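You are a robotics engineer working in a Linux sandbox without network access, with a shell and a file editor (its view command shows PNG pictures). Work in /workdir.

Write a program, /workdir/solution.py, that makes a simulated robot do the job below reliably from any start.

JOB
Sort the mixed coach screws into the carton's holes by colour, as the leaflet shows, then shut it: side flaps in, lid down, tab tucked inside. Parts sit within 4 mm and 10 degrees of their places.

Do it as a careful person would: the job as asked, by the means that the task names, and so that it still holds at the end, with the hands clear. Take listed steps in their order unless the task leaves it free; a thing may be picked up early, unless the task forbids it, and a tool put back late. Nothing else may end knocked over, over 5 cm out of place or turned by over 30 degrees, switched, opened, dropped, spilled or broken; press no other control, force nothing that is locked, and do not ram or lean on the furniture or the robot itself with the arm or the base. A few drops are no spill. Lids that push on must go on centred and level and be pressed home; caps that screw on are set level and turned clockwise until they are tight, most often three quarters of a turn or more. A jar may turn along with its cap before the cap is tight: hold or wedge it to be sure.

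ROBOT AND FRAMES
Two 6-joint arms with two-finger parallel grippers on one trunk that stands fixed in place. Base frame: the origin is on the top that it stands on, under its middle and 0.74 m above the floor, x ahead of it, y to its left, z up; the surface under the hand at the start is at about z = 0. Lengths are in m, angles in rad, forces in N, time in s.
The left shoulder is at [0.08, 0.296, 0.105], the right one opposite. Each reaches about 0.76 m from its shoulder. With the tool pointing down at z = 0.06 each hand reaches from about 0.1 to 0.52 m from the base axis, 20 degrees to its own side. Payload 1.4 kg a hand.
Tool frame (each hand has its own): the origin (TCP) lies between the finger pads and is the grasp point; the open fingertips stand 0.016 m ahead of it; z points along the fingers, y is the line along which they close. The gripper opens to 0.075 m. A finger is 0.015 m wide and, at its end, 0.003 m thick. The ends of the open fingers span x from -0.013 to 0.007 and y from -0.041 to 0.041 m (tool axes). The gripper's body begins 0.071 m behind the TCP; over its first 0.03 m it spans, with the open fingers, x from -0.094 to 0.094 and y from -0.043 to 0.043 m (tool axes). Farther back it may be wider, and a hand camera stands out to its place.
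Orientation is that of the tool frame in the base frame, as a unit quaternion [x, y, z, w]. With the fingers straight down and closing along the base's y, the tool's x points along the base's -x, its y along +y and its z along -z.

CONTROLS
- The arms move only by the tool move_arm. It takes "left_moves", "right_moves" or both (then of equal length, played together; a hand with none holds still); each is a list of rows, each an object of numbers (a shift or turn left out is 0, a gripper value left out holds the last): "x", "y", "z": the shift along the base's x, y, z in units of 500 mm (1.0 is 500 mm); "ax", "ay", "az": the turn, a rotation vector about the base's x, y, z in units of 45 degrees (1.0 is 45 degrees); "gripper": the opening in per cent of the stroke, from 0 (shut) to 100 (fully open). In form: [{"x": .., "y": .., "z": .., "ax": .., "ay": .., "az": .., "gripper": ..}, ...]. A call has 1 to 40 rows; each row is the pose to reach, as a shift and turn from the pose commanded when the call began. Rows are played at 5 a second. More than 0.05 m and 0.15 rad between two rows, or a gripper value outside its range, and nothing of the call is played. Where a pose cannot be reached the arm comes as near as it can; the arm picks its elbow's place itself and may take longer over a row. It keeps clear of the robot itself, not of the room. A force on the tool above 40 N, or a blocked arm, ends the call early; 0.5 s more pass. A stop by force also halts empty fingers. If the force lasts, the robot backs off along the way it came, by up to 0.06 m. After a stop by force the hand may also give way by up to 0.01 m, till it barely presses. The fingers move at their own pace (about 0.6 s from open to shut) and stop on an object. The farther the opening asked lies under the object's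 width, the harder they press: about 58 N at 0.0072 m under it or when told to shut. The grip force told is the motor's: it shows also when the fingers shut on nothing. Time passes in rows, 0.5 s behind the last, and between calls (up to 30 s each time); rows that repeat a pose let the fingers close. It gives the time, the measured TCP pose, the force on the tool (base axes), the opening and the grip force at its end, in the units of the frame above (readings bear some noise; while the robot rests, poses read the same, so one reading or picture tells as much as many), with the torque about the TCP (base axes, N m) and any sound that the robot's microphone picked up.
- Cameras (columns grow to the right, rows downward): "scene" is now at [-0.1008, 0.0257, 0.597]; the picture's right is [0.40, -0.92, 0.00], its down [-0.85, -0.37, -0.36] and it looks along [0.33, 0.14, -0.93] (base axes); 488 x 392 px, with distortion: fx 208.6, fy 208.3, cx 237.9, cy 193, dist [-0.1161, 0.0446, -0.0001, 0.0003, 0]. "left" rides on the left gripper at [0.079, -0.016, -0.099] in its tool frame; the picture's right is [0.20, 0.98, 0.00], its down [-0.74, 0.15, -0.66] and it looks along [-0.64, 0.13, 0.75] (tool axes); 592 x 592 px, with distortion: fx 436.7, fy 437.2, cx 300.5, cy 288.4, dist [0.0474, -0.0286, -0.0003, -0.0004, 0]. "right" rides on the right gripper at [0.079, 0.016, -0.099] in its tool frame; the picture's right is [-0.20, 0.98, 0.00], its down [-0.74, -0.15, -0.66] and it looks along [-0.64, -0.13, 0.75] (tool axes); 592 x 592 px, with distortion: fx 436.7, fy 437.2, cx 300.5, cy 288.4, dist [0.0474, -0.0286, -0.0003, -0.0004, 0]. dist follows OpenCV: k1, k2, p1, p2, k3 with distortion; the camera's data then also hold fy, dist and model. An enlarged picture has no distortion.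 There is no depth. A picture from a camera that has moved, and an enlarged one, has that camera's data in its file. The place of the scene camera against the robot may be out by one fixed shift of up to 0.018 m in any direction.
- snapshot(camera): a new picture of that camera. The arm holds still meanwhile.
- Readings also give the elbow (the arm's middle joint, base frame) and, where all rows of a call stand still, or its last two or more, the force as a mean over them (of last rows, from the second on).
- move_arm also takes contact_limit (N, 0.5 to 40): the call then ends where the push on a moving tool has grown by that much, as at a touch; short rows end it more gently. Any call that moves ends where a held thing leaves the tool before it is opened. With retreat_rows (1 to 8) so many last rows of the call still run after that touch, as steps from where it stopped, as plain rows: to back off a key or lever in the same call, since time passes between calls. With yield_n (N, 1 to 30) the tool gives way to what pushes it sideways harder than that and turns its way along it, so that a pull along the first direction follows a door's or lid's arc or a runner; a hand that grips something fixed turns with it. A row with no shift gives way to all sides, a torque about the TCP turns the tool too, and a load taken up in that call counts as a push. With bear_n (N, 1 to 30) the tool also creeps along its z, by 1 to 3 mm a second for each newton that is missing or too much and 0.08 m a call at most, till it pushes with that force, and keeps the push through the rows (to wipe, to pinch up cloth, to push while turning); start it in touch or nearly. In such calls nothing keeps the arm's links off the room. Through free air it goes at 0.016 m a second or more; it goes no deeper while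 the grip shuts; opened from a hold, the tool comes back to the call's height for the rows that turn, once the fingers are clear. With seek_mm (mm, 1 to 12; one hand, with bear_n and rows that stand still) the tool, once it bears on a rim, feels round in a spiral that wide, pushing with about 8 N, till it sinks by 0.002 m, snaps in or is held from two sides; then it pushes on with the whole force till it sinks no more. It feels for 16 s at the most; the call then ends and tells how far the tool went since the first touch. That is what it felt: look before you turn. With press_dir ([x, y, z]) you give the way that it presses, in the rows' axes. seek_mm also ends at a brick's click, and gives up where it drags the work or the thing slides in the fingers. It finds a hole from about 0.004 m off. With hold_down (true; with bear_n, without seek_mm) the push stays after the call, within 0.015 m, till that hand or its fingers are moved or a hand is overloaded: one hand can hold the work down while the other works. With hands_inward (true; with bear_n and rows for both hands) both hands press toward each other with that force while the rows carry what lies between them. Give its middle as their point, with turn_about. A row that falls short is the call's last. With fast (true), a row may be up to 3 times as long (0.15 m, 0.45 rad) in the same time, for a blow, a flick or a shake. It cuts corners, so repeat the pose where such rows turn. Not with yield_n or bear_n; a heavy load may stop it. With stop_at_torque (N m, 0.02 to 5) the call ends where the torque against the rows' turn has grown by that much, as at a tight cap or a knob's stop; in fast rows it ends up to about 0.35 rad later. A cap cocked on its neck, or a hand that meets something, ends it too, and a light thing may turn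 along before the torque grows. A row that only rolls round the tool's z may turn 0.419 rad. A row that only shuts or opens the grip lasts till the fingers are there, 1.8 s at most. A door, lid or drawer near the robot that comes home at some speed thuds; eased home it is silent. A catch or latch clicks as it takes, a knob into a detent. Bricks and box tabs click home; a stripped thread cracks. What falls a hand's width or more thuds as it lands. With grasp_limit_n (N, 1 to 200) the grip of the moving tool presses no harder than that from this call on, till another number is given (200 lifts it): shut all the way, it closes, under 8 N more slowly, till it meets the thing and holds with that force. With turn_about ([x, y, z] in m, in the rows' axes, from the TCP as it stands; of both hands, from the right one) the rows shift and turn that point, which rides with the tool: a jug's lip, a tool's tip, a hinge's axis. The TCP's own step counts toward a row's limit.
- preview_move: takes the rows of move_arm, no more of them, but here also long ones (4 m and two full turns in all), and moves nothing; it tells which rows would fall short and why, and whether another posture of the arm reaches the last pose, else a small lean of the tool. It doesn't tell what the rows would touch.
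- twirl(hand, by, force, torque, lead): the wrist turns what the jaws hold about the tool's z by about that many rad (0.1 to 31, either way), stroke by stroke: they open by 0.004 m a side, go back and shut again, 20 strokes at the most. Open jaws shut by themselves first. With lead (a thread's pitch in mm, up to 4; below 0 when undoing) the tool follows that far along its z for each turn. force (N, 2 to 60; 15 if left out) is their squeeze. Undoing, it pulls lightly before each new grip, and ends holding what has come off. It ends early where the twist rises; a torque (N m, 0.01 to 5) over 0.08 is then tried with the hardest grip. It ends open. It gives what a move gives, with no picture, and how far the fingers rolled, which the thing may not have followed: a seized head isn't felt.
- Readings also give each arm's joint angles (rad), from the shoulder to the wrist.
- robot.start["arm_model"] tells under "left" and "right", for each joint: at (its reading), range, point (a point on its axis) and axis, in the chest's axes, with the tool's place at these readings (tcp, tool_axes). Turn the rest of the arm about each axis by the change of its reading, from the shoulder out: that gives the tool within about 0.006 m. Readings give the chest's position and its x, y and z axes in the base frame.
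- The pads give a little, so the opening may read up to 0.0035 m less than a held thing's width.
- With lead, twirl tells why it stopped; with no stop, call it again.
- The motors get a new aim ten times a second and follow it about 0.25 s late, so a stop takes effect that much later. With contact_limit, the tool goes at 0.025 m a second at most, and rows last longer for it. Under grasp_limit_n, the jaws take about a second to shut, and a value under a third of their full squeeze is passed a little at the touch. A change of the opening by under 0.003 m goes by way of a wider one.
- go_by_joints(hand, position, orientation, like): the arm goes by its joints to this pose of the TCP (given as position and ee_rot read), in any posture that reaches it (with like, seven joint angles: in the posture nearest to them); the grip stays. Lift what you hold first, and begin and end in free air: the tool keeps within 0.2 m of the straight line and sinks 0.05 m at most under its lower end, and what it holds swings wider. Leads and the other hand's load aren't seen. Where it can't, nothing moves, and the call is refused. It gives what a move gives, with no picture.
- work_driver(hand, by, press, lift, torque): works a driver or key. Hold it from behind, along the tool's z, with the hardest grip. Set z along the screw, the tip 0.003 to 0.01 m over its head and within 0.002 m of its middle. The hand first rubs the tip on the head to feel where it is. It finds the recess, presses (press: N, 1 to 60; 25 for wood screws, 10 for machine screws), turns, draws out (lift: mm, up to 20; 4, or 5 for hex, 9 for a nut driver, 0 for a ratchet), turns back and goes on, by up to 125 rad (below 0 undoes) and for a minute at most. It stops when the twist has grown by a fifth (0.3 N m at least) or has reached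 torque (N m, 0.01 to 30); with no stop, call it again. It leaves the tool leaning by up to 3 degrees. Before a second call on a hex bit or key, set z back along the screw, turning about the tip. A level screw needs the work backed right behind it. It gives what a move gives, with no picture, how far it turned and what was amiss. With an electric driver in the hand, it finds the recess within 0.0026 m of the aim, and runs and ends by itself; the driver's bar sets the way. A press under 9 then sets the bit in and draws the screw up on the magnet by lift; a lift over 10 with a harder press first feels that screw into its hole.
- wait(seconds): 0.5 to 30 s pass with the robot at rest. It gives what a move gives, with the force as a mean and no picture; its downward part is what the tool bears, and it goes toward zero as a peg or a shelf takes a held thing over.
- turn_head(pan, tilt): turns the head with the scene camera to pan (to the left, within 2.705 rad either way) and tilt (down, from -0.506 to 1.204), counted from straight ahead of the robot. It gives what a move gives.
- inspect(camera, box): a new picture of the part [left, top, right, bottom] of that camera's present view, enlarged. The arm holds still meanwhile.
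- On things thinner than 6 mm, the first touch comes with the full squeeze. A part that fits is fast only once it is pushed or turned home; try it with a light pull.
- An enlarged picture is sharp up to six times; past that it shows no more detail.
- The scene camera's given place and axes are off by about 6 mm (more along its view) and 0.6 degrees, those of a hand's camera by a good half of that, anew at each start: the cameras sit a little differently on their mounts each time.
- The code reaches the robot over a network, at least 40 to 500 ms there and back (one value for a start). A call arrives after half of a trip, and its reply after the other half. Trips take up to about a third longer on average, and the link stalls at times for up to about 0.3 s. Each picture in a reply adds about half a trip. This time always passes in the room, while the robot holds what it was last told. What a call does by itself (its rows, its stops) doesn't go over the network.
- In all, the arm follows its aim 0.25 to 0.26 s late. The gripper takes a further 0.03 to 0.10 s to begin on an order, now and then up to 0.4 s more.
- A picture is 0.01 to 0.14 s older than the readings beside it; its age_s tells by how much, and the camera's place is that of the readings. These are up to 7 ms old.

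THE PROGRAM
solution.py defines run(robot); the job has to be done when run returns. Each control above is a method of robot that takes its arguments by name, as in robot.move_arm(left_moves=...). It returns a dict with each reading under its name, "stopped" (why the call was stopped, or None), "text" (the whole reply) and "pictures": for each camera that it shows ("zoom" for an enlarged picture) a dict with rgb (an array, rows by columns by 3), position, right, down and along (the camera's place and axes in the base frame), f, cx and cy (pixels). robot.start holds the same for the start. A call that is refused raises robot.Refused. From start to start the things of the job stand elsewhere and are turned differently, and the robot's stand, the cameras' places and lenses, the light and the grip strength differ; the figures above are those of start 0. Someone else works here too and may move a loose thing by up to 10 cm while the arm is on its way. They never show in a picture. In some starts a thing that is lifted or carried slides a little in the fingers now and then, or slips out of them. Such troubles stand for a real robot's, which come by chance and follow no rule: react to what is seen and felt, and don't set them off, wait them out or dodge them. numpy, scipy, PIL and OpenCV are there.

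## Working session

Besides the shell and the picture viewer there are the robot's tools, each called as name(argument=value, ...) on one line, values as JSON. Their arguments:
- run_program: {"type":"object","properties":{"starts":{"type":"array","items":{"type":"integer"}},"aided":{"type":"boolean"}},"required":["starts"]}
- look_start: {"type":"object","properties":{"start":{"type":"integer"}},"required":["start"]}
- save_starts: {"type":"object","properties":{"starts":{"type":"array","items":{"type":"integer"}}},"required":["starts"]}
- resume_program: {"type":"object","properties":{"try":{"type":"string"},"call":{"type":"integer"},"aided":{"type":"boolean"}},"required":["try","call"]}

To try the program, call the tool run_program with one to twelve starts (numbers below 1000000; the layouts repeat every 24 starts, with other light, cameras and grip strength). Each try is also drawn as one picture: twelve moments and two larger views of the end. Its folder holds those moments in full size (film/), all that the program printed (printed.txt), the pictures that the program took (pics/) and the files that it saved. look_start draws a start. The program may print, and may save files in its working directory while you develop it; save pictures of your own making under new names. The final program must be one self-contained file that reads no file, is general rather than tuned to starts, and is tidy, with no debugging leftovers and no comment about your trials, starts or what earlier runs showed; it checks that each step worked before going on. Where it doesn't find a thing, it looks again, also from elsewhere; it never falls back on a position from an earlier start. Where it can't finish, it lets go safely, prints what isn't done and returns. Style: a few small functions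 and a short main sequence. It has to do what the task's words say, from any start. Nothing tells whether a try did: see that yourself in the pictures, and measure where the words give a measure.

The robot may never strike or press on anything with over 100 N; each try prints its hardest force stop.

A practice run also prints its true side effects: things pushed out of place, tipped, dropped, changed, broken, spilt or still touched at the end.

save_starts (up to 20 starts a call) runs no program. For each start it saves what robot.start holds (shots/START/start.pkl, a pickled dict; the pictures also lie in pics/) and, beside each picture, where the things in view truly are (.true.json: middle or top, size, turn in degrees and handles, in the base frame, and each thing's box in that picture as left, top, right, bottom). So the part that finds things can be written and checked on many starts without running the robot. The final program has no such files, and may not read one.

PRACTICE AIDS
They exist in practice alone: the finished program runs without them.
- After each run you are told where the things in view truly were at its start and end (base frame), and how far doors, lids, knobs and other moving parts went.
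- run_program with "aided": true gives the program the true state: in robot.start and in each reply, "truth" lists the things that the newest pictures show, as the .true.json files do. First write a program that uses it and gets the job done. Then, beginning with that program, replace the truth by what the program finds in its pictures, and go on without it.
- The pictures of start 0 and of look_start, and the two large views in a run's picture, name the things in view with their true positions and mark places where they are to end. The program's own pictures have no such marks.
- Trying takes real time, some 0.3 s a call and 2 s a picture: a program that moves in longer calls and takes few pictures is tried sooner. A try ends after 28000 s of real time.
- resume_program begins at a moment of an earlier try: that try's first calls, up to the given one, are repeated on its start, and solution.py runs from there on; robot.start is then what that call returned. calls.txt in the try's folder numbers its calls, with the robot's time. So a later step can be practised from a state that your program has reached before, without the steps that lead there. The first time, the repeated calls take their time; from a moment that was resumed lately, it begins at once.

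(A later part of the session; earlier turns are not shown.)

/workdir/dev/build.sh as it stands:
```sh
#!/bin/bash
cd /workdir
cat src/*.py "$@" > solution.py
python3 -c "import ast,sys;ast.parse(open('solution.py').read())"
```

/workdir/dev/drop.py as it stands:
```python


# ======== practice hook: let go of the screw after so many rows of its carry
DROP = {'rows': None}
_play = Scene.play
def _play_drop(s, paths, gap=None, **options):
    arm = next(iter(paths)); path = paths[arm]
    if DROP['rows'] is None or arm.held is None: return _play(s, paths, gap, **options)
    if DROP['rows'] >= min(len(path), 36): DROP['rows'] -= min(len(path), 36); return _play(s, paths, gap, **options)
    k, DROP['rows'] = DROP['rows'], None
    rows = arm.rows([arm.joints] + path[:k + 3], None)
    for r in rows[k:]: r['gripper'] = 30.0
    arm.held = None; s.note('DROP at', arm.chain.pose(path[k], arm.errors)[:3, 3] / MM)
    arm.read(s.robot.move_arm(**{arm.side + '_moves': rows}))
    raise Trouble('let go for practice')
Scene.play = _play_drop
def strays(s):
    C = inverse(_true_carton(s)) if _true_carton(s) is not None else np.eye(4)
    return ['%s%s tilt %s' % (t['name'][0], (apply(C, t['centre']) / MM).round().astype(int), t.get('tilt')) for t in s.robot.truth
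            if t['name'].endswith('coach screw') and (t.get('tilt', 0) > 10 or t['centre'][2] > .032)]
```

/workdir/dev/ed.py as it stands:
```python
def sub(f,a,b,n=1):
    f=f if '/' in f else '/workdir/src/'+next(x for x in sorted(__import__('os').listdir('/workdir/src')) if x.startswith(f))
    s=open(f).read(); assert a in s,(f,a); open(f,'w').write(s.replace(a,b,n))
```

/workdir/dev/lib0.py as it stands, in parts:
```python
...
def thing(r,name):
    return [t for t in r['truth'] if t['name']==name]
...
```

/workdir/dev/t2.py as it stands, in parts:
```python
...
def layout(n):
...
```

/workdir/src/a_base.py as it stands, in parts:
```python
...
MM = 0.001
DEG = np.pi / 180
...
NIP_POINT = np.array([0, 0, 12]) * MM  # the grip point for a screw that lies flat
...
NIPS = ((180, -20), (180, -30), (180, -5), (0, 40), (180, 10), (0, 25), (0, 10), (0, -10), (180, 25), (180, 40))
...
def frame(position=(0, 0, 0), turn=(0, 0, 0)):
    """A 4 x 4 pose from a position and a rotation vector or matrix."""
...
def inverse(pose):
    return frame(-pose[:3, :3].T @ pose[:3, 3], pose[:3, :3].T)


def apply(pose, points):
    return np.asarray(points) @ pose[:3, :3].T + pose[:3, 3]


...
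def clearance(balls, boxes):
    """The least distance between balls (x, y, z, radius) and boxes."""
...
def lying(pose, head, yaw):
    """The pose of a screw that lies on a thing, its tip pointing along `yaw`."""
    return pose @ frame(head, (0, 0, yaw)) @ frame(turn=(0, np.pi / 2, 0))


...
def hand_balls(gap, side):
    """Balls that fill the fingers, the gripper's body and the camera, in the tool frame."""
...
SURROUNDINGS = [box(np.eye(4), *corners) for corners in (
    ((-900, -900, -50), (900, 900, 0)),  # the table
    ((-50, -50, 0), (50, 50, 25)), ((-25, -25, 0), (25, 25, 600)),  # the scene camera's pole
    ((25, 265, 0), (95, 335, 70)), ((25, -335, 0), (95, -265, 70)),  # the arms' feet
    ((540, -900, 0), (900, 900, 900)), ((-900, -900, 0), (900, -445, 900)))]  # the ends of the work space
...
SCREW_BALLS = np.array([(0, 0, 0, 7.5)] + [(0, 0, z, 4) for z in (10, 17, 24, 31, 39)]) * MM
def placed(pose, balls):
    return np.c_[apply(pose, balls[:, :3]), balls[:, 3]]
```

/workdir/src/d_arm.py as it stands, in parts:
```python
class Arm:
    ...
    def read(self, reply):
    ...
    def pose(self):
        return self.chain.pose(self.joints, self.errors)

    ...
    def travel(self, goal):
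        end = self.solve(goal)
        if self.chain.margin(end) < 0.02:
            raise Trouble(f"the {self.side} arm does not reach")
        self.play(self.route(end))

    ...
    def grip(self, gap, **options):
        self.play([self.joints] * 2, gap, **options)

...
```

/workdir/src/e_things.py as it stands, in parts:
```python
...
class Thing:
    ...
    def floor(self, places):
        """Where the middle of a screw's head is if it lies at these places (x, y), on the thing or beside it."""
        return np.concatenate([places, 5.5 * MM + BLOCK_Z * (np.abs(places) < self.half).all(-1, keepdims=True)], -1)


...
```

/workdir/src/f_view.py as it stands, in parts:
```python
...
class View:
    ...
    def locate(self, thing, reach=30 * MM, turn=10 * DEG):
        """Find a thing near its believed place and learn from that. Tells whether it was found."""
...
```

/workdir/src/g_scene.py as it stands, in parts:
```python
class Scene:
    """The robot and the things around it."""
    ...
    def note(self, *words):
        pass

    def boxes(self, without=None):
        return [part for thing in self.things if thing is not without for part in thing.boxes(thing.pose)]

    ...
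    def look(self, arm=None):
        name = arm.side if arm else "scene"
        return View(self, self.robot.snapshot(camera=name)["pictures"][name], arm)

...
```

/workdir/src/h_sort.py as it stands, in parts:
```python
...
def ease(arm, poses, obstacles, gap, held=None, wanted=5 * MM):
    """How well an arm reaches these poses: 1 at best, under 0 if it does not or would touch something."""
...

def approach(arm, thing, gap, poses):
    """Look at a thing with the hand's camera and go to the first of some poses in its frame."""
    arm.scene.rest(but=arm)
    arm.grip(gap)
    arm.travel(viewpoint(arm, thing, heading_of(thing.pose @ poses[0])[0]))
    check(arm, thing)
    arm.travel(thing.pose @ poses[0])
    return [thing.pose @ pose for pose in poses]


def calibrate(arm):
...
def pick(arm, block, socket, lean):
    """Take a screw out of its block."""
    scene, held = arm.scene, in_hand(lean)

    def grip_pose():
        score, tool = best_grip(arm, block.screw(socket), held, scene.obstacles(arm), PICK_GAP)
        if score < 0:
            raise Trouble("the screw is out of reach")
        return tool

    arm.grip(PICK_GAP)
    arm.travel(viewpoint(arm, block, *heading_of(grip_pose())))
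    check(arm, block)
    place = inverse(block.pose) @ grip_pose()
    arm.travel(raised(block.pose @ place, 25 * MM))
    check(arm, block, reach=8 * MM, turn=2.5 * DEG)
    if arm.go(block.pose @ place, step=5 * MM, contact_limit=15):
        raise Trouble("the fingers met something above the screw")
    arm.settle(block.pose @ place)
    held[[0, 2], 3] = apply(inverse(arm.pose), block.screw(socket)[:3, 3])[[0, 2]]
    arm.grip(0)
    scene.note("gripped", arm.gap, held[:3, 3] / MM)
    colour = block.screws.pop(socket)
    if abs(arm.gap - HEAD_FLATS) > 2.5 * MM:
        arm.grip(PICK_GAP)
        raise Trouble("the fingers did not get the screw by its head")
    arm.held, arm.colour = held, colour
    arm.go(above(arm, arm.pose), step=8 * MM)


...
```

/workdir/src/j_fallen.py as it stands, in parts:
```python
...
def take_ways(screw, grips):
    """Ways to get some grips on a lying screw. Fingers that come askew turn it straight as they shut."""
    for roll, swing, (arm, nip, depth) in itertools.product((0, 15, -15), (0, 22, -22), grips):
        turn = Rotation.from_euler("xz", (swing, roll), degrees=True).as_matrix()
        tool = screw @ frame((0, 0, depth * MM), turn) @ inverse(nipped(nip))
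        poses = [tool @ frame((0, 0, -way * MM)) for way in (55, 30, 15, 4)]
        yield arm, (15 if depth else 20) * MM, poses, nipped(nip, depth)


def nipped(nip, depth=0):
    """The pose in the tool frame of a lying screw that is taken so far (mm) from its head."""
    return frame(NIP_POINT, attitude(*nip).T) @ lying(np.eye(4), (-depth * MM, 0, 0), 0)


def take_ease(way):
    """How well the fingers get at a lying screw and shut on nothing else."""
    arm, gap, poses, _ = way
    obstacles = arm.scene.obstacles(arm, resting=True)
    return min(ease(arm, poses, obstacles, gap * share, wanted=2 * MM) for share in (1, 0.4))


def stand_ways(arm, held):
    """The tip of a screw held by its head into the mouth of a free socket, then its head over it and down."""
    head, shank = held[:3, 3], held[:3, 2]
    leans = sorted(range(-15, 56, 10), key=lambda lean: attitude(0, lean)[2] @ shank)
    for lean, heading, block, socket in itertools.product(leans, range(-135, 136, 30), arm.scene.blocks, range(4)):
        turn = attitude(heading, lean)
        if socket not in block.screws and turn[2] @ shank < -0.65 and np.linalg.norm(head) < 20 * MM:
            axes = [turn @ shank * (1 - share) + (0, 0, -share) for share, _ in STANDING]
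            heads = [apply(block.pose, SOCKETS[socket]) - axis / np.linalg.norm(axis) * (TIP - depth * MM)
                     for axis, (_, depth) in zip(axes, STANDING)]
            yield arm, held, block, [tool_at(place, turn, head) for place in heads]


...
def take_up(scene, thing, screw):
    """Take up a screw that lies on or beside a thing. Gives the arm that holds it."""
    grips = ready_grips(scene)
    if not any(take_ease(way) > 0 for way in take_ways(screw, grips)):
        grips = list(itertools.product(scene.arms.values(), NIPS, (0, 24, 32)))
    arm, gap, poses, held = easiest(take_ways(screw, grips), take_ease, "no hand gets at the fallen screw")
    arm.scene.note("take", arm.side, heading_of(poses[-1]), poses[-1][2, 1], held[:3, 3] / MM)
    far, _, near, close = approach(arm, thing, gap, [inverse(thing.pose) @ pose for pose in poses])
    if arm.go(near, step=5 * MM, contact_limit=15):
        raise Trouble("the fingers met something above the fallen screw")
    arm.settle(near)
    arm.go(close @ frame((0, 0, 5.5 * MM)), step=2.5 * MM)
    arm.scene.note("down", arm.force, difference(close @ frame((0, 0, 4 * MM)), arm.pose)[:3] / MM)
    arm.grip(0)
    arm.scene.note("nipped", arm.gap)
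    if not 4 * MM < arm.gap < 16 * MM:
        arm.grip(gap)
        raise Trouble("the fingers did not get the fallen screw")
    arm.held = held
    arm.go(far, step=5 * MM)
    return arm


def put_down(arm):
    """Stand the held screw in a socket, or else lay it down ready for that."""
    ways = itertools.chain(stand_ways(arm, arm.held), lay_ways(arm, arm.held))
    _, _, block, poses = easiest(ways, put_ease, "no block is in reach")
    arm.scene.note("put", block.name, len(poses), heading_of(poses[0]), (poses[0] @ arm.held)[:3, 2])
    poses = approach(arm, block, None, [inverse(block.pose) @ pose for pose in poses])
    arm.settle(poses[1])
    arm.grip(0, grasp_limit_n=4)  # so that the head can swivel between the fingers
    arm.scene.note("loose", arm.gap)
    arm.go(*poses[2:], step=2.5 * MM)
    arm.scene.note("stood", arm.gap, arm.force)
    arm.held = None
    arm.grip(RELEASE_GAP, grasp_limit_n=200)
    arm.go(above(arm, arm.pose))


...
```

View /workdir/runs/046_start81/film.png

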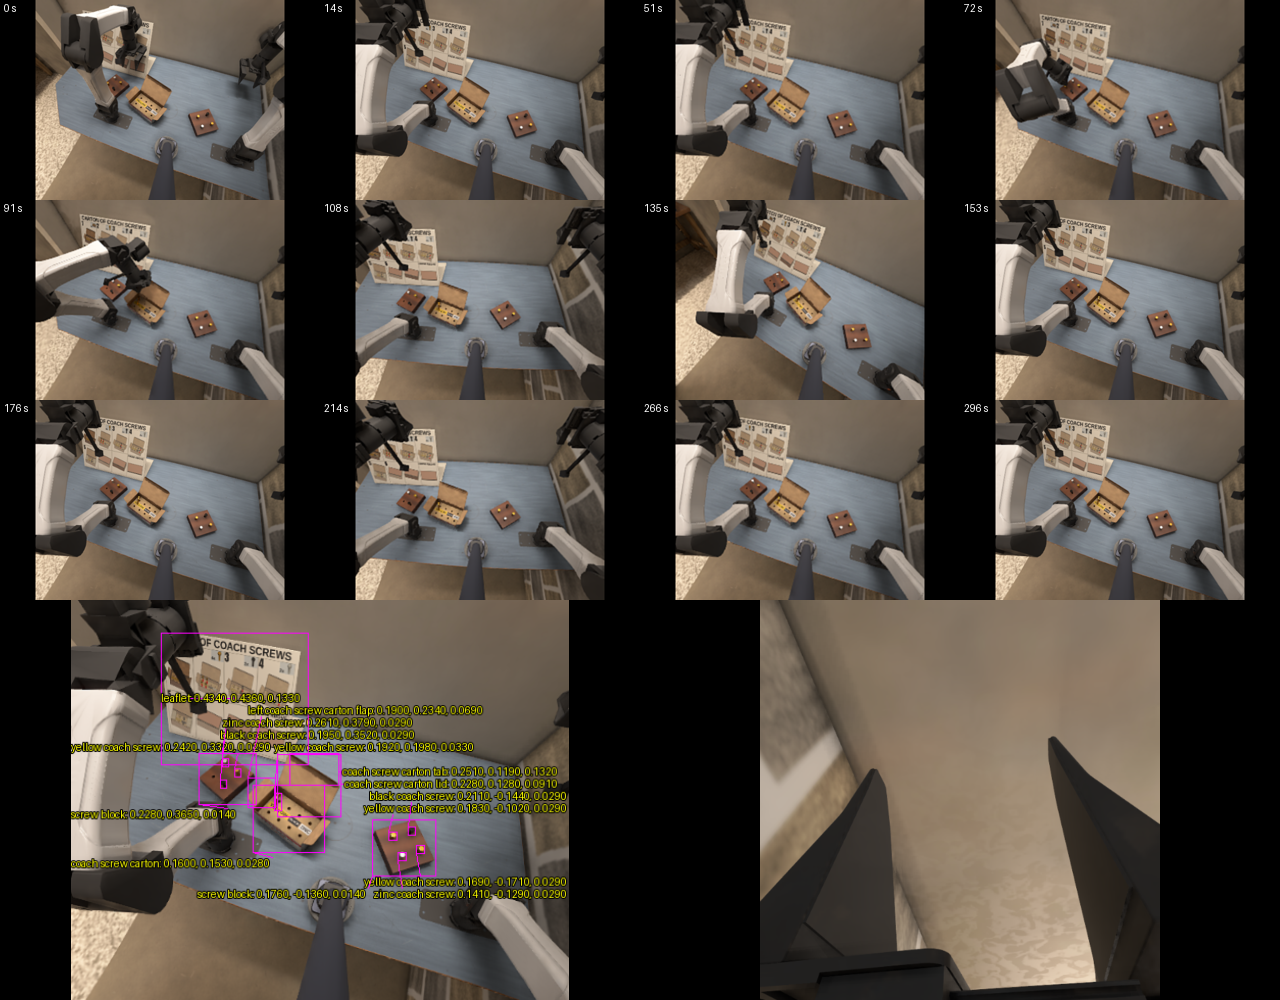

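View /tmp/end.png

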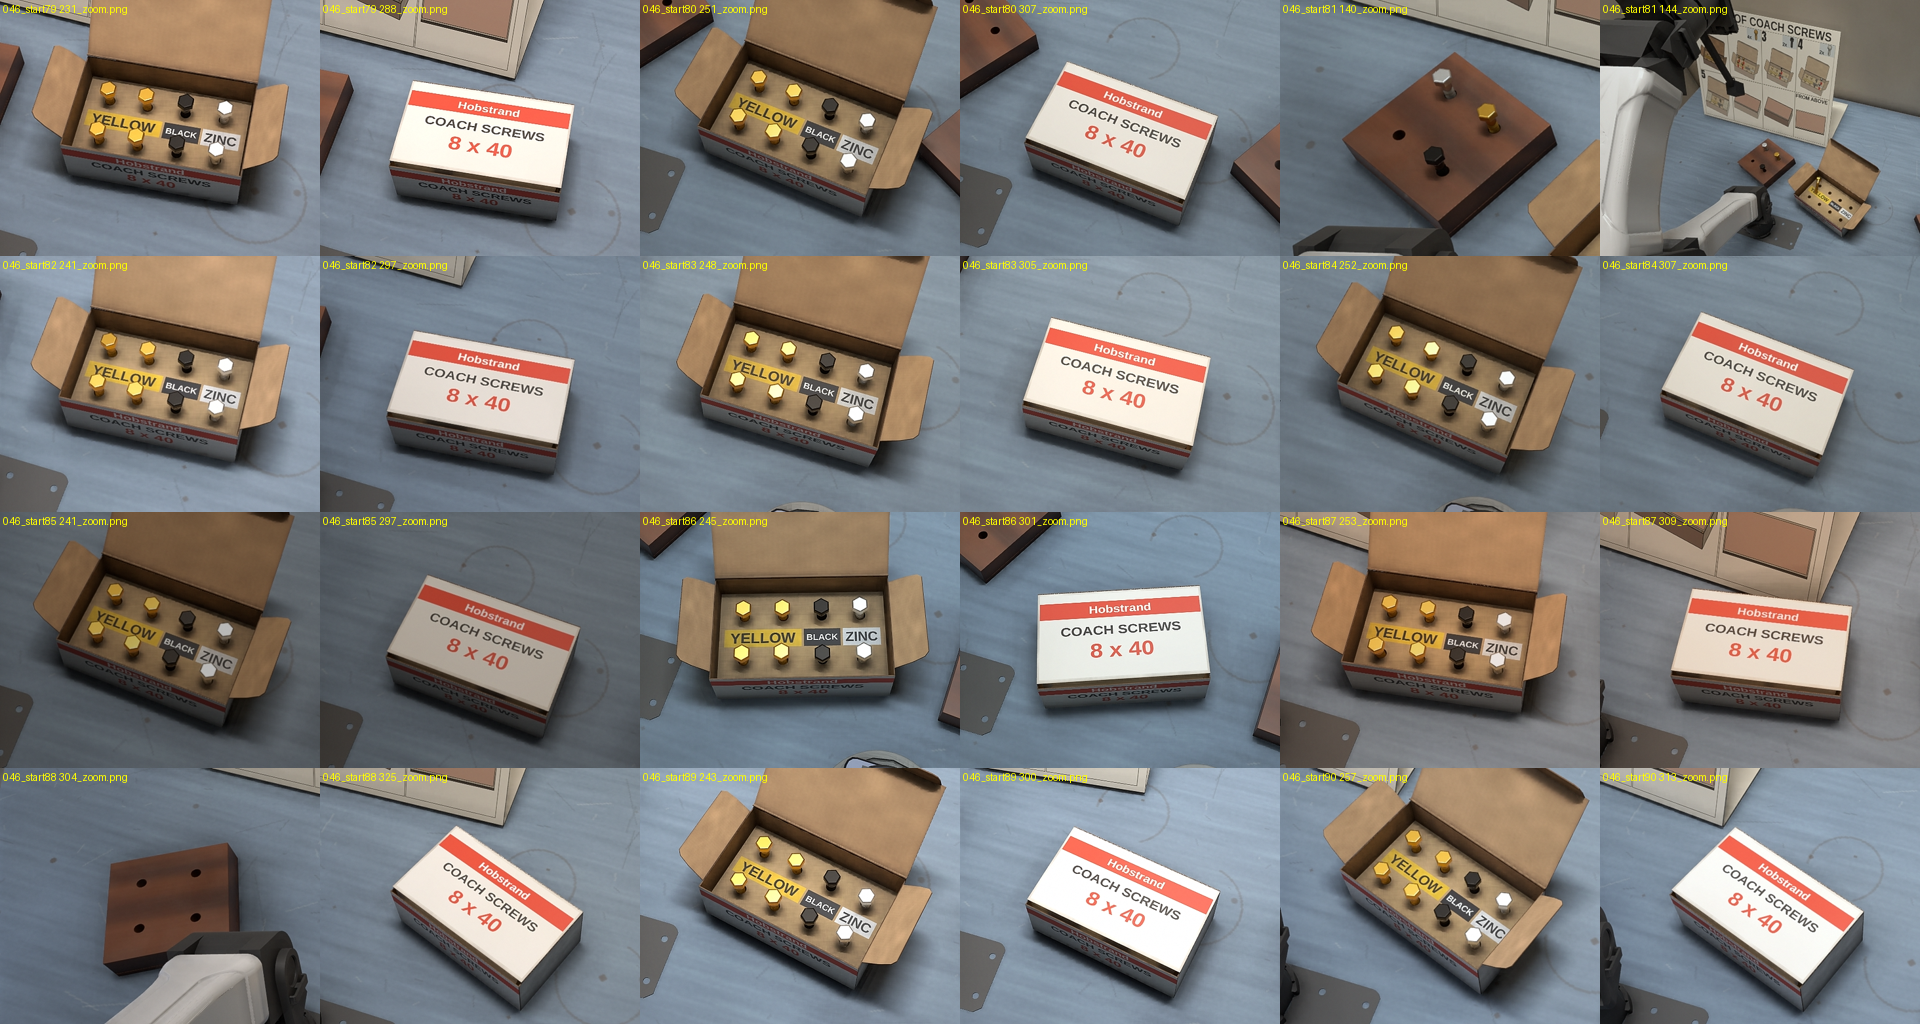

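```bash
cd /workdir && cat > dev/t22.py <<'E'
# which take options give coverage
exec(open('dev/t2.py').read().split("if __name__")[0])
out=[]
for n in map(int,sys.argv[2:]):
    rng=np.random.default_rng(n)
    for i in range(5):
        s=layout(n);k=rng.integers(0,8);s.carton.screws={h:'y' for h in range(k)};kind='in' if i<3 else 'out'
        while True:
            head=rng.uniform((-75,-45),(75,45))*MM if kind=='in' else rng.uniform((-150,-70),(150,60))*MM
            if kind=='out' and (np.abs(head)<s.carton.half).all():continue
            screw=lying(s.carton.pose,s.carton.floor(head),rng.uniform(0,6.28))
            if clearance(placed(screw,SCREW_BALLS*(1,1,1,0.9)+(0,0,0,0)),[b for b in s.boxes() if b[1][2]!=14*MM])>0 and (kind=='in' or clearance(placed(screw,SCREW_BALLS*(1,1,1,.7)),s.boxes())>0):break
        ok=[];boxes=SURROUNDINGS+s.boxes()
        for (depth,gap),roll,swing,shift,nip in itertools.product(((0,20),(24,15),(32,15),(14,15)),(0,15,-15,30,-30,45,-45),(0,22,-22),(0,4,-4),NIPS+((0,55),(180,55))):
            turn=Rotation.from_euler("xz",(swing,roll),degrees=True).as_matrix()
            tool=screw@frame((0,shift*MM,depth*MM),turn)@inverse(nipped(nip))
            poses=[tool@frame((0,0,-w*MM)) for w in (4,15,30,55)]
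            if min(clearance(placed(poses[0],hand_balls(round(gap*MM*q,3),'left')[:-5]),boxes) for q in (1,.4))<0:continue
            if any(take_ease((arm,gap*MM,poses,0))>0 for arm in s.arms.values()):ok.append((depth,abs(roll),abs(swing),abs(shift),*nip))
        out.append((n,kind,k,(head/MM).round(),round(np.arctan2(*(s.carton.pose[:3,:3].T@screw[:3,2])[1::-1])/DEG),np.array(ok).reshape(-1,6)))
        pickle.dump(out,open(sys.argv[1],'wb'))
E
export OMP_NUM_THREADS=1; (timeout 560 python3 dev/t22.py /tmp/c1.pkl 0 2 4 6 8 10 12 14 16 18 > /tmp/o1 2>&1 & timeout 560 python3 dev/t22.py /tmp/c2.pkl 1 3 5 7 9 11 13 15 17 19 > /tmp/o2 2>&1; wait); tail -n 3 /tmp/o1 /tmp/o2
cat > /tmp/ev.py <<'E'
import pickle,numpy as np
R=pickle.load(open('/tmp/c1.pkl','rb'))+pickle.load(open('/tmp/c2.pkl','rb'))
def cov(name,f):print(name,{k:'%d/%d'%(sum(f(r[5]).any() for r in R if r[1]==k),sum(r[1]==k for r in R)) for k in('in','out')})
base=lambda a:(a[:,0]!=14)&(a[:,5]!=55)
cov('now',lambda a:base(a)&(a[:,1]<=15)&(a[:,3]==0))
cov('+shift',lambda a:base(a)&(a[:,1]<=15))
cov('+roll30',lambda a:base(a)&(a[:,1]<=30)&(a[:,3]==0))
cov('+shift+roll30',lambda a:base(a)&(a[:,1]<=30))
cov('+shift+roll45',lambda a:base(a))
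cov('+shift+roll30, no swing',lambda a:base(a)&(a[:,1]<=30)&(a[:,2]==0))
cov('+shift+roll30, depth 0,32',lambda a:base(a)&(a[:,1]<=30)&(a[:,0]!=24))
cov('+shift+roll30, head',lambda a:base(a)&(a[:,1]<=30)&(a[:,0]==0))
cov('all',lambda a:a[:,0]>=0)
print([(r[1],int(r[2]),r[3].astype(int).tolist(),r[4]) for r in R if not len(r[5])])
E
python3 /tmp/ev.py
```

```text
==> /tmp/o1 <==

==> /tmp/o2 <==
now {'in': '25/31', 'out': '14/18'}
+shift {'in': '26/31', 'out': '14/18'}
+roll30 {'in': '25/31', 'out': '14/18'}
+shift+roll30 {'in': '26/31', 'out': '15/18'}
+shift+roll45 {'in': '26/31', 'out': '15/18'}
+shift+roll30, no swing {'in': '26/31', 'out': '14/18'}
+shift+roll30, depth 0,32 {'in': '26/31', 'out': '14/18'}
+shift+roll30, head {'in': '23/31', 'out': '10/18'}
all {'in': '27/31', 'out': '15/18'}
[('out', 2, [-105, -11], -73), ('in', 6, [-43, -36], 14), ('out', 5, [-98, -46], -143), ('in', 7, [25, -33], 179), ('in', 3, [-67, 32], 3), ('out', 2, [5, -55], -136), ('in', 7, [-30, 34], 2)]
```

```bash
cd /workdir && python3 - <<'E'
exec(open('/workdir/dev/ed.py').read())
sub('j','''    """Ways to get some grips on a lying screw. Fingers that come askew turn it straight as they shut."""
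    for roll, swing, (arm, nip, depth) in itertools.product((0, 15, -15), (0, 22, -22), grips):
        turn = Rotation.from_euler("xz", (swing, roll), degrees=True).as_matrix()
        tool = screw @ frame((0, 0, depth * MM), turn) @ inverse(nipped(nip))
        poses = [tool @ frame((0, 0, -way * MM)) for way in (55, 30, 15, 4)]
''','''    """Ways to get some grips on a lying screw. Fingers that come askew or aside bring it in line as they shut."""
    for aside, roll, swing, (arm, nip, depth) in itertools.product((0, 4, -4), (0, 15, -15), (0, 22, -22), grips):
        turn = Rotation.from_euler("xz", (swing, roll), degrees=True).as_matrix()
        tool = screw @ frame((0, aside * MM, depth * MM), turn) @ inverse(nipped(nip))
        poses = [tool @ frame((0, 0, -way * MM)) for way in (55, 30, 15, 4)]
''')
sub('j','return min(ease(arm, poses, obstacles, gap * share, wanted=2 * MM) for share in (1, 0.4))',
'''opened = ease(arm, poses[::-1], obstacles, gap, wanted=2 * MM)
    return opened > 0 and min(opened, ease(arm, poses, obstacles, 8 * MM, wanted=2 * MM))''')
sub('j','np.linalg.norm(head) < 20 * MM','np.linalg.norm(head - NIP_POINT) < 12 * MM')
sub('j','''    far, _, near, close = approach(arm, thing, gap, [inverse(thing.pose) @ pose for pose in poses])
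''','''    *places, lies = (inverse(thing.pose) @ pose for pose in (*poses, screw))
    far, _, near, close = approach(arm, thing, gap, places, exactly=True)
''')
sub('j','''    arm.grip(0)
    arm.scene.note("nipped", arm.gap)
''','''    held[[0, 2], 3] = apply(inverse(arm.pose) @ thing.pose, lies[:3, 3])[[0, 2]]
    arm.grip(0)
    arm.scene.note("nipped", arm.gap, held[:3, 3] / MM)
''')
sub('j','''    poses = approach(arm, block, None, [inverse(block.pose) @ pose for pose in poses])
''','''    poses = approach(arm, block, None, [inverse(block.pose) @ pose for pose in poses], exactly=True)
''')
sub('j','arm.scene.note("loose", arm.gap)','arm.scene.note("loose", arm.gap, apply(arm.pose @ arm.held, (0, 0, 0.0202)) / MM, np.arccos(-(arm.pose @ arm.held)[2, 2]) / DEG)')
sub('h','''def approach(arm, thing, gap, poses):
    """Look at a thing with the hand's camera and go to the first of some poses in its frame."""
''','''def approach(arm, thing, gap, poses, exactly=False):
    """Look at a thing with the hand's camera and go to the first of some poses in its frame."""
''')
sub('h','''    arm.travel(thing.pose @ poses[0])
    return''','''    arm.travel(thing.pose @ poses[0])
    if exactly:
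        arm.scene.look(arm).locate(thing, reach=10 * MM, turn=2.5 * DEG)
    return''')
sub('a','''    return pose @ frame(head, (0, 0, yaw)) @ frame(turn=(0, np.pi / 2, 0))''','''    return pose @ frame(head, (0, 0, yaw)) @ frame(turn=(0, 94 * DEG, 0))''')
E
cat > dev/x8.py <<'E'
ATTEMPTS = 16
_place, RNG = place, []
def place(arm, *a):
    if not RNG: RNG.append(np.random.default_rng(int(abs(arm.scene.robot.start['left_ft_force'][0]) * 1000 + arm.scene.robot.start['left_position'][0] * 1e5)))
    DROP['hook'] = RNG[0].random() < 0.6 and len(RNG) < 5
    if DROP['hook']: RNG.append(0)
    _place(arm, *a); DROP['rows'] = None
_check = check
def check(arm, thing, **k):
    v = _check(arm, thing, **k)
    if DROP.get('hook') and arm.held is not None: DROP['hook'] = False; DROP['rows'] = int(RNG[0].integers(3, 10))
    return v
def shut(scene): pass
_note0 = Scene.note
def _note1(s, *words):
    if words[0] == 'locate' and words[3] > 40 and words[4] > 0.7: return
    if words[0] in ('fallen', 'nipped', 'loose', 'stood', 'down'):
        words += tuple('%s%s t%s' % (t['name'][0], (np.array(t['centre']) * 1000).round().astype(int), t.get('tilt')) for t in s.robot.truth if t['name'].endswith('coach screw') and (t.get('tilt', 0) > 10 or t['centre'][2] > .032))
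    _note0(s, *words)
Scene.note = _note1
_gather, FAILS = gather, []
def gather(scene):
    if len(FAILS) >= 2: raise SystemError('enough')
    try: _gather(scene); FAILS.clear()
    except Trouble: FAILS.append(1); raise
E
dev/build.sh dev/dbg.py dev/drop.py dev/x8.py; export OMP_NUM_THREADS=1; timeout 300 python3 dev/t21.py 0 3 7 | tail -n 3
```

```text
0 in 6 tS ready l0r0l1r1l2r2l3r3l4r4l5r5 5/7s | 0 out 2 tltS ready l0r0l1r1l2r2l3r3l4r4l5r5 2/14s | 0 block 0 tS ready l0l1l2l3l4l5 4/9s | 3 in 6 T! ready l0r0l1r1l2r2l3r3l4r4l5r5 4/27s | 3 out 2 tltS ready l0r0l1r1l2r2l3r3l4r4l5r5 2/30s | 3 block 3 tS ready l0r0l1r1l2r2l3r3l4r4l5r5 4/5s | 7 in 7 T! ready l0r0l1r1l2r2l3r3l4r4l5r5 4/31s | 7 out 3 T! ready l0r0l1r1l2r2l3r3l4r4l5r5 3/27s | 7 block 3 tltS ready l0r0l1r1l2r2l3r3l4r4l5r5 2/13s | 
{'in': Counter({'T!': 2, 'tS': 1}), 'out': Counter({'tltS': 2, 'T!': 1}), 'block': Counter({'tS': 2, 'tltS': 1})}
```

run_program(starts=[75,76,79,81], aided=true)

```text
start 75: the program ran to its end; ended at 472 s after 212 calls; force stops 0; side effects: none; picture: runs/047_start75/film.png
truly, at the start (base frame, m): coach screw carton middle [0.19, 0.147, 0.028], turned -85.0 degrees; yellow coach screw middle [0.217, 0.332, 0.029], turned -80.0 degrees; yellow coach screw middle [0.275, 0.292, 0.029], turned -80.0 degrees; yellow coach screw middle [0.135, -0.086, 0.029], turned -74.0 degrees; yellow coach screw middle [0.169, -0.024, 0.029], turned -74.0 degrees; black coach screw middle [0.226, 0.283, 0.029], turned -80.0 degrees; black coach screw middle [0.183, -0.072, 0.029], turned -74.0 degrees; zinc coach screw middle [0.267, 0.341, 0.029], turned -80.0 degrees; zinc coach screw middle [0.121, -0.038, 0.029], turned -74.0 degrees; screw block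 middle [0.246, 0.312, 0.014], turned -80.0 degrees; leaflet middle [0.424, 0.346, 0.133], turned -91.0 degrees; coach screw carton tab middle [0.286, 0.155, 0.132], turned to 36.0 degrees (shut 5.0, open 100.0); left coach screw carton flap middle [0.183, 0.233, 0.069], turned to 132.0 degrees (shut 0.0, open 200.0); coach screw carton lid middle [0.262, 0.153, 0.092], turned to 128.0 degrees (shut 0.0, open 200.0); right coach screw carton flap middle [0.197, 0.06, 0.068], turned to 138.0 degrees (shut 0.0, open 200.0); screw block middle [0.152, -0.055, 0.014], turned -74.0 degrees
truly, at the end (base frame, m): coach screw carton middle [0.19, 0.148, 0.028], turned -86.0 degrees; yellow coach screw middle [0.166, 0.198, 0.027], turned 95.0 degrees; yellow coach screw middle [0.206, 0.201, 0.027], turned -101.0 degrees; yellow coach screw middle [0.209, 0.167, 0.027], turned 76.0 degrees; yellow coach screw middle [0.169, -0.025, 0.029], turned -74.0 degrees; black coach screw middle [0.226, 0.283, 0.029], turned -80.0 degrees; black coach screw middle [0.183, -0.073, 0.029], turned -74.0 degrees; zinc coach screw middle [0.266, 0.341, 0.029], turned -80.0 degrees; zinc coach screw middle [0.121, -0.039, 0.029], turned -74.0 degrees; coach screw carton lid middle [0.262, 0.153, 0.091], turned to 128.8 degrees (shut 0.0, open 200.0); left coach screw carton flap middle [0.184, 0.234, 0.069], turned to 132.0 degrees (shut 0.0, open 200.0); coach screw carton tab middle [0.287, 0.155, 0.132], turned to 36.0 degrees (shut 5.0, open 100.0); right coach screw carton flap middle [0.197, 0.061, 0.068], turned to 138.0 degrees (shut 0.0, open 200.0); screw block middle [0.246, 0.312, 0.014], turned -80.0 degrees; screw block middle [0.152, -0.056, 0.014], turned -74.0 degrees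; leaflet middle [0.424, 0.346, 0.133], turned -91.0 degrees
truly, parts that move: coach screw carton tab turns from 5 (shut) to 100 (open) degrees: 36 at the start, 36 to 36 on the way, 36 at the end; left coach screw carton flap turns from 0 (shut) to 200 (open) degrees: 132 at the start, 132 to 132 on the way, 132 at the end; coach screw carton lid turns from 0 (shut) to 200 (open) degrees: 128 at the start, 128 to 128.8 on the way, 128.8 at the end; right coach screw carton flap turns from 0 (shut) to 200 (open) degrees: 138 at the start, 138 to 138 on the way, 138 at the end
Looking things over again: let go for practice.
Looking things over again: let go for practice.
Looking things over again: let go for practice.
Looking things over again: a move ended early: out of reach.
Looking things over again: a move ended early: out of reach.
Looking things over again: a move ended early: out of reach.
Looking things over again: a move ended early: out of reach.
Looking things over again: a move ended early: out of reach.
Looking things over again: a move ended early: out of reach.
Looking things over again: a move ended early: out of reach.
Looking things over again: a move ended early: out of reach.
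Looking things over again: a move ended early: out of reach.
Looking things over again: a move ended early: out of reach.
Looking things over again: a move ended early: out of reach.
Looking things over again: a move ended early: out of reach.
Looking things over again: a move ended early: out of reach.
Not done: the carton is not shut. Screws still to sort: yellow, yellow, black, black, zinc, zinc.

start 76: the program ran to its end; ended at 572 s after 283 calls; force stops 0; side effects: none; picture: runs/047_start76/film.png
truly, at the start (base frame, m): coach screw carton middle [0.183, 0.137, 0.028], turned -88.0 degrees; yellow coach screw middle [0.249, 0.397, 0.029], turned -104.0 degrees; yellow coach screw middle [0.21, -0.168, 0.029], turned -64.0 degrees; yellow coach screw middle [0.233, -0.101, 0.029], turned -64.0 degrees; black coach screw middle [0.255, -0.146, 0.029], turned -64.0 degrees; zinc coach screw middle [0.261, 0.446, 0.029], turned -104.0 degrees; zinc coach screw middle [0.188, -0.123, 0.029], turned -64.0 degrees; leaflet middle [0.43, 0.351, 0.133], turned -87.0 degrees; left coach screw carton flap middle [0.179, 0.223, 0.069], turned to 132.0 degrees (shut 0.0, open 200.0); coach screw carton tab middle [0.279, 0.141, 0.132], turned to 36.0 degrees (shut 5.0, open 100.0); coach screw carton lid middle [0.255, 0.14, 0.092], turned to 128.0 degrees (shut 0.0, open 200.0); screw block middle [0.231, 0.427, 0.014], turned -104.0 degrees; screw block middle [0.221, -0.134, 0.014], turned -64.0 degrees; right coach screw carton flap middle [0.186, 0.05, 0.068], turned to 138.0 degrees (shut 0.0, open 200.0)
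truly, at the end (base frame, m): coach screw carton middle [0.183, 0.136, 0.028], turned -88.0 degrees; yellow coach screw middle [0.16, 0.187, 0.027], turned 147.0 degrees; yellow coach screw middle [0.2, 0.188, 0.027], turned -88.0 degrees; yellow coach screw middle [0.162, 0.153, 0.027], turned -22.0 degrees; yellow coach screw middle [0.201, 0.154, 0.027], turned 32.0 degrees; black coach screw middle [0.203, 0.12, 0.027], turned -148.0 degrees; black coach screw middle [0.163, 0.119, 0.027], turned 18.0 degrees; zinc coach screw middle [0.204, 0.086, 0.027], turned -148.0 degrees; zinc coach screw middle [0.165, 0.085, 0.027], turned -27.0 degrees; leaflet middle [0.43, 0.351, 0.133], turned -87.0 degrees; coach screw carton tab middle [0.28, 0.14, 0.132], turned to 36.0 degrees (shut 5.0, open 100.0); left coach screw carton flap middle [0.179, 0.222, 0.069], turned to 132.0 degrees (shut 0.0, open 200.0); screw block middle [0.23, 0.427, 0.014], turned -104.0 degrees; coach screw carton lid middle [0.255, 0.139, 0.091], turned to 128.8 degrees (shut 0.0, open 200.0); screw block middle [0.221, -0.135, 0.014], turned -64.0 degrees
truly, parts that move: left coach screw carton flap turns from 0 (shut) to 200 (open) degrees: 132 at the start, 132 to 132 on the way, 132 at the end; coach screw carton tab turns from 5 (shut) to 100 (open) degrees: 36 at the start, 36 to 36 on the way, 36 at the end; coach screw carton lid turns from 0 (shut) to 200 (open) degrees: 128 at the start, 128 to 128.8 on the way, 128.8 at the end; right coach screw carton flap turns from 0 (shut) to 200 (open) degrees: 138 at the start, 138 to 138 on the way, 138 at the end
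Looking things over again: let go for practice.
Looking things over again: let go for practice.
Looking things over again: let go for practice.
Looking things over again: let go for practice.
The screws are sorted and the carton is shut.

start 79: the program ran to its end; ended at 588 s after 268 calls; force stops 0; side effects: none; picture: runs/047_start79/film.png
truly, at the start (base frame, m): coach screw carton middle [0.213, 0.132, 0.028], turned -84.0 degrees; yellow coach screw middle [0.228, 0.312, 0.029], turned -85.0 degrees; yellow coach screw middle [0.171, -0.152, 0.029], turned -118.0 degrees; yellow coach screw middle [0.238, -0.131, 0.029], turned -118.0 degrees; black coach screw middle [0.178, 0.308, 0.029], turned -85.0 degrees; black coach screw middle [0.215, -0.175, 0.029], turned -118.0 degrees; zinc coach screw middle [0.224, 0.362, 0.029], turned -85.0 degrees; zinc coach screw middle [0.194, -0.108, 0.029], turned -118.0 degrees; leaflet middle [0.413, 0.343, 0.133], turned -90.0 degrees; left coach screw carton flap middle [0.204, 0.217, 0.069], turned to 132.0 degrees (shut 0.0, open 200.0); coach screw carton tab middle [0.309, 0.141, 0.132], turned to 36.0 degrees (shut 5.0, open 100.0); screw block middle [0.201, 0.335, 0.014], turned -85.0 degrees; coach screw carton lid middle [0.284, 0.139, 0.092], turned to 128.0 degrees (shut 0.0, open 200.0); screw block middle [0.204, -0.142, 0.014], turned -118.0 degrees; right coach screw carton flap middle [0.221, 0.045, 0.068], turned to 138.0 degrees (shut 0.0, open 200.0)
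truly, at the end (base frame, m): coach screw carton middle [0.213, 0.131, 0.028], turned -85.0 degrees; yellow coach screw middle [0.227, 0.183, 0.027], turned -145.0 degrees; yellow coach screw middle [0.188, 0.179, 0.027], turned -145.0 degrees; yellow coach screw middle [0.191, 0.145, 0.027], turned -33.0 degrees; yellow coach screw middle [0.23, 0.149, 0.027], turned -25.0 degrees; black coach screw middle [0.235, 0.115, 0.027], turned -149.0 degrees; black coach screw middle [0.194, 0.111, 0.027], turned 36.0 degrees; zinc coach screw middle [0.198, 0.077, 0.027], turned 155.0 degrees; zinc coach screw middle [0.237, 0.082, 0.027], turned -5.0 degrees; leaflet middle [0.413, 0.343, 0.133], turned -90.0 degrees; coach screw carton tab middle [0.309, 0.14, 0.132], turned to 36.0 degrees (shut 5.0, open 100.0); left coach screw carton flap middle [0.205, 0.216, 0.069], turned to 132.0 degrees (shut 0.0, open 200.0); coach screw carton lid middle [0.285, 0.137, 0.091], turned to 128.6 degrees (shut 0.0, open 200.0); screw block middle [0.2, 0.335, 0.014], turned -85.0 degrees; screw block middle [0.204, -0.142, 0.014], turned -118.0 degrees
truly, parts that move: left coach screw carton flap turns from 0 (shut) to 200 (open) degrees: 132 at the start, 132 to 132 on the way, 132 at the end; coach screw carton tab turns from 5 (shut) to 100 (open) degrees: 36 at the start, 36 to 36 on the way, 36 at the end; coach screw carton lid turns from 0 (shut) to 200 (open) degrees: 128 at the start, 128 to 128.6 on the way, 128.6 at the end; right coach screw carton flap turns from 0 (shut) to 200 (open) degrees: 138 at the start, 138 to 138 on the way, 138 at the end
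Looking things over again: let go for practice.
Looking things over again: let go for practice.
Looking things over again: let go for practice.
Looking things over again: let go for practice.
The screws are sorted and the carton is shut.

start 81: the program ran to its end; ended at 1040 s after 425 calls; force stops 0; side effects: none; picture: runs/047_start81/film.png
truly, at the start (base frame, m): coach screw carton middle [0.16, 0.153, 0.028], turned -110.0 degrees; yellow coach screw middle [0.215, 0.398, 0.029], turned -112.0 degrees; yellow coach screw middle [0.242, 0.332, 0.029], turned -112.0 degrees; yellow coach screw middle [0.169, -0.171, 0.029], turned -57.0 degrees; yellow coach screw middle [0.183, -0.102, 0.029], turned -57.0 degrees; black coach screw middle [0.195, 0.352, 0.029], turned -112.0 degrees; black coach screw middle [0.211, -0.144, 0.029], turned -57.0 degrees; zinc coach screw middle [0.261, 0.379, 0.029], turned -112.0 degrees; zinc coach screw middle [0.141, -0.129, 0.029], turned -57.0 degrees; left coach screw carton flap middle [0.19, 0.234, 0.069], turned to 132.0 degrees (shut 0.0, open 200.0); screw block middle [0.228, 0.365, 0.014], turned -112.0 degrees; leaflet middle [0.434, 0.436, 0.133], turned -91.0 degrees; coach screw carton tab middle [0.251, 0.12, 0.132], turned to 36.0 degrees (shut 5.0, open 100.0); coach screw carton lid middle [0.228, 0.128, 0.092], turned to 128.0 degrees (shut 0.0, open 200.0); right coach screw carton flap middle [0.13, 0.071, 0.068], turned to 138.0 degrees (shut 0.0, open 200.0); screw block middle [0.176, -0.136, 0.014], turned -57.0 degrees
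truly, at the end (base frame, m): coach screw carton middle [0.159, 0.15, 0.028], turned -110.0 degrees; yellow coach screw middle [0.195, 0.191, 0.027], turned -174.0 degrees; yellow coach screw middle [0.157, 0.205, 0.027], turned -110.0 degrees; yellow coach screw middle [0.145, 0.172, 0.027], turned -53.0 degrees; yellow coach screw middle [0.183, 0.159, 0.027], turned 54.0 degrees; black coach screw middle [0.173, 0.127, 0.027], turned -109.0 degrees; black coach screw middle [0.134, 0.141, 0.027], turned 11.0 degrees; zinc coach screw middle [0.161, 0.095, 0.027], turned -170.0 degrees; zinc coach screw middle [0.124, 0.109, 0.027], turned 174.0 degrees; coach screw carton tab middle [0.253, 0.117, 0.13], turned to 36.0 degrees (shut 5.0, open 100.0); coach screw carton lid middle [0.228, 0.125, 0.09], turned to 130.4 degrees (shut 0.0, open 200.0); left coach screw carton flap middle [0.188, 0.231, 0.069], turned to 132.1 degrees (shut 0.0, open 200.0); leaflet middle [0.434, 0.436, 0.133], turned -91.0 degrees; screw block middle [0.228, 0.365, 0.014], turned -112.0 degrees; right coach screw carton flap middle [0.13, 0.068, 0.068], turned to 138.1 degrees (shut 0.0, open 200.0); screw block middle [0.175, -0.137, 0.014], turned -57.0 degrees
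truly, parts that move: left coach screw carton flap turns from 0 (shut) to 200 (open) degrees: 132 at the start, 132 to 132.1 on the way, 132.1 at the end; coach screw carton tab turns from 5 (shut) to 100 (open) degrees: 36 at the start, 36 to 36 on the way, 36 at the end; coach screw carton lid turns from 0 (shut) to 200 (open) degrees: 128 at the start, 128 to 130.4 on the way, 130.4 at the end; right coach screw carton flap turns from 0 (shut) to 200 (open) degrees: 138 at the start, 138 to 138.1 on the way, 138.1 at the end
Looking things over again: let go for practice.
Looking things over again: let go for practice.
Looking things over again: the fingers did not get the fallen screw.
Looking things over again: let go for practice.
Looking things over again: let go for practice.
Looking things over again: the carton is not where it was.
The screws are sorted and the carton is shut.
```

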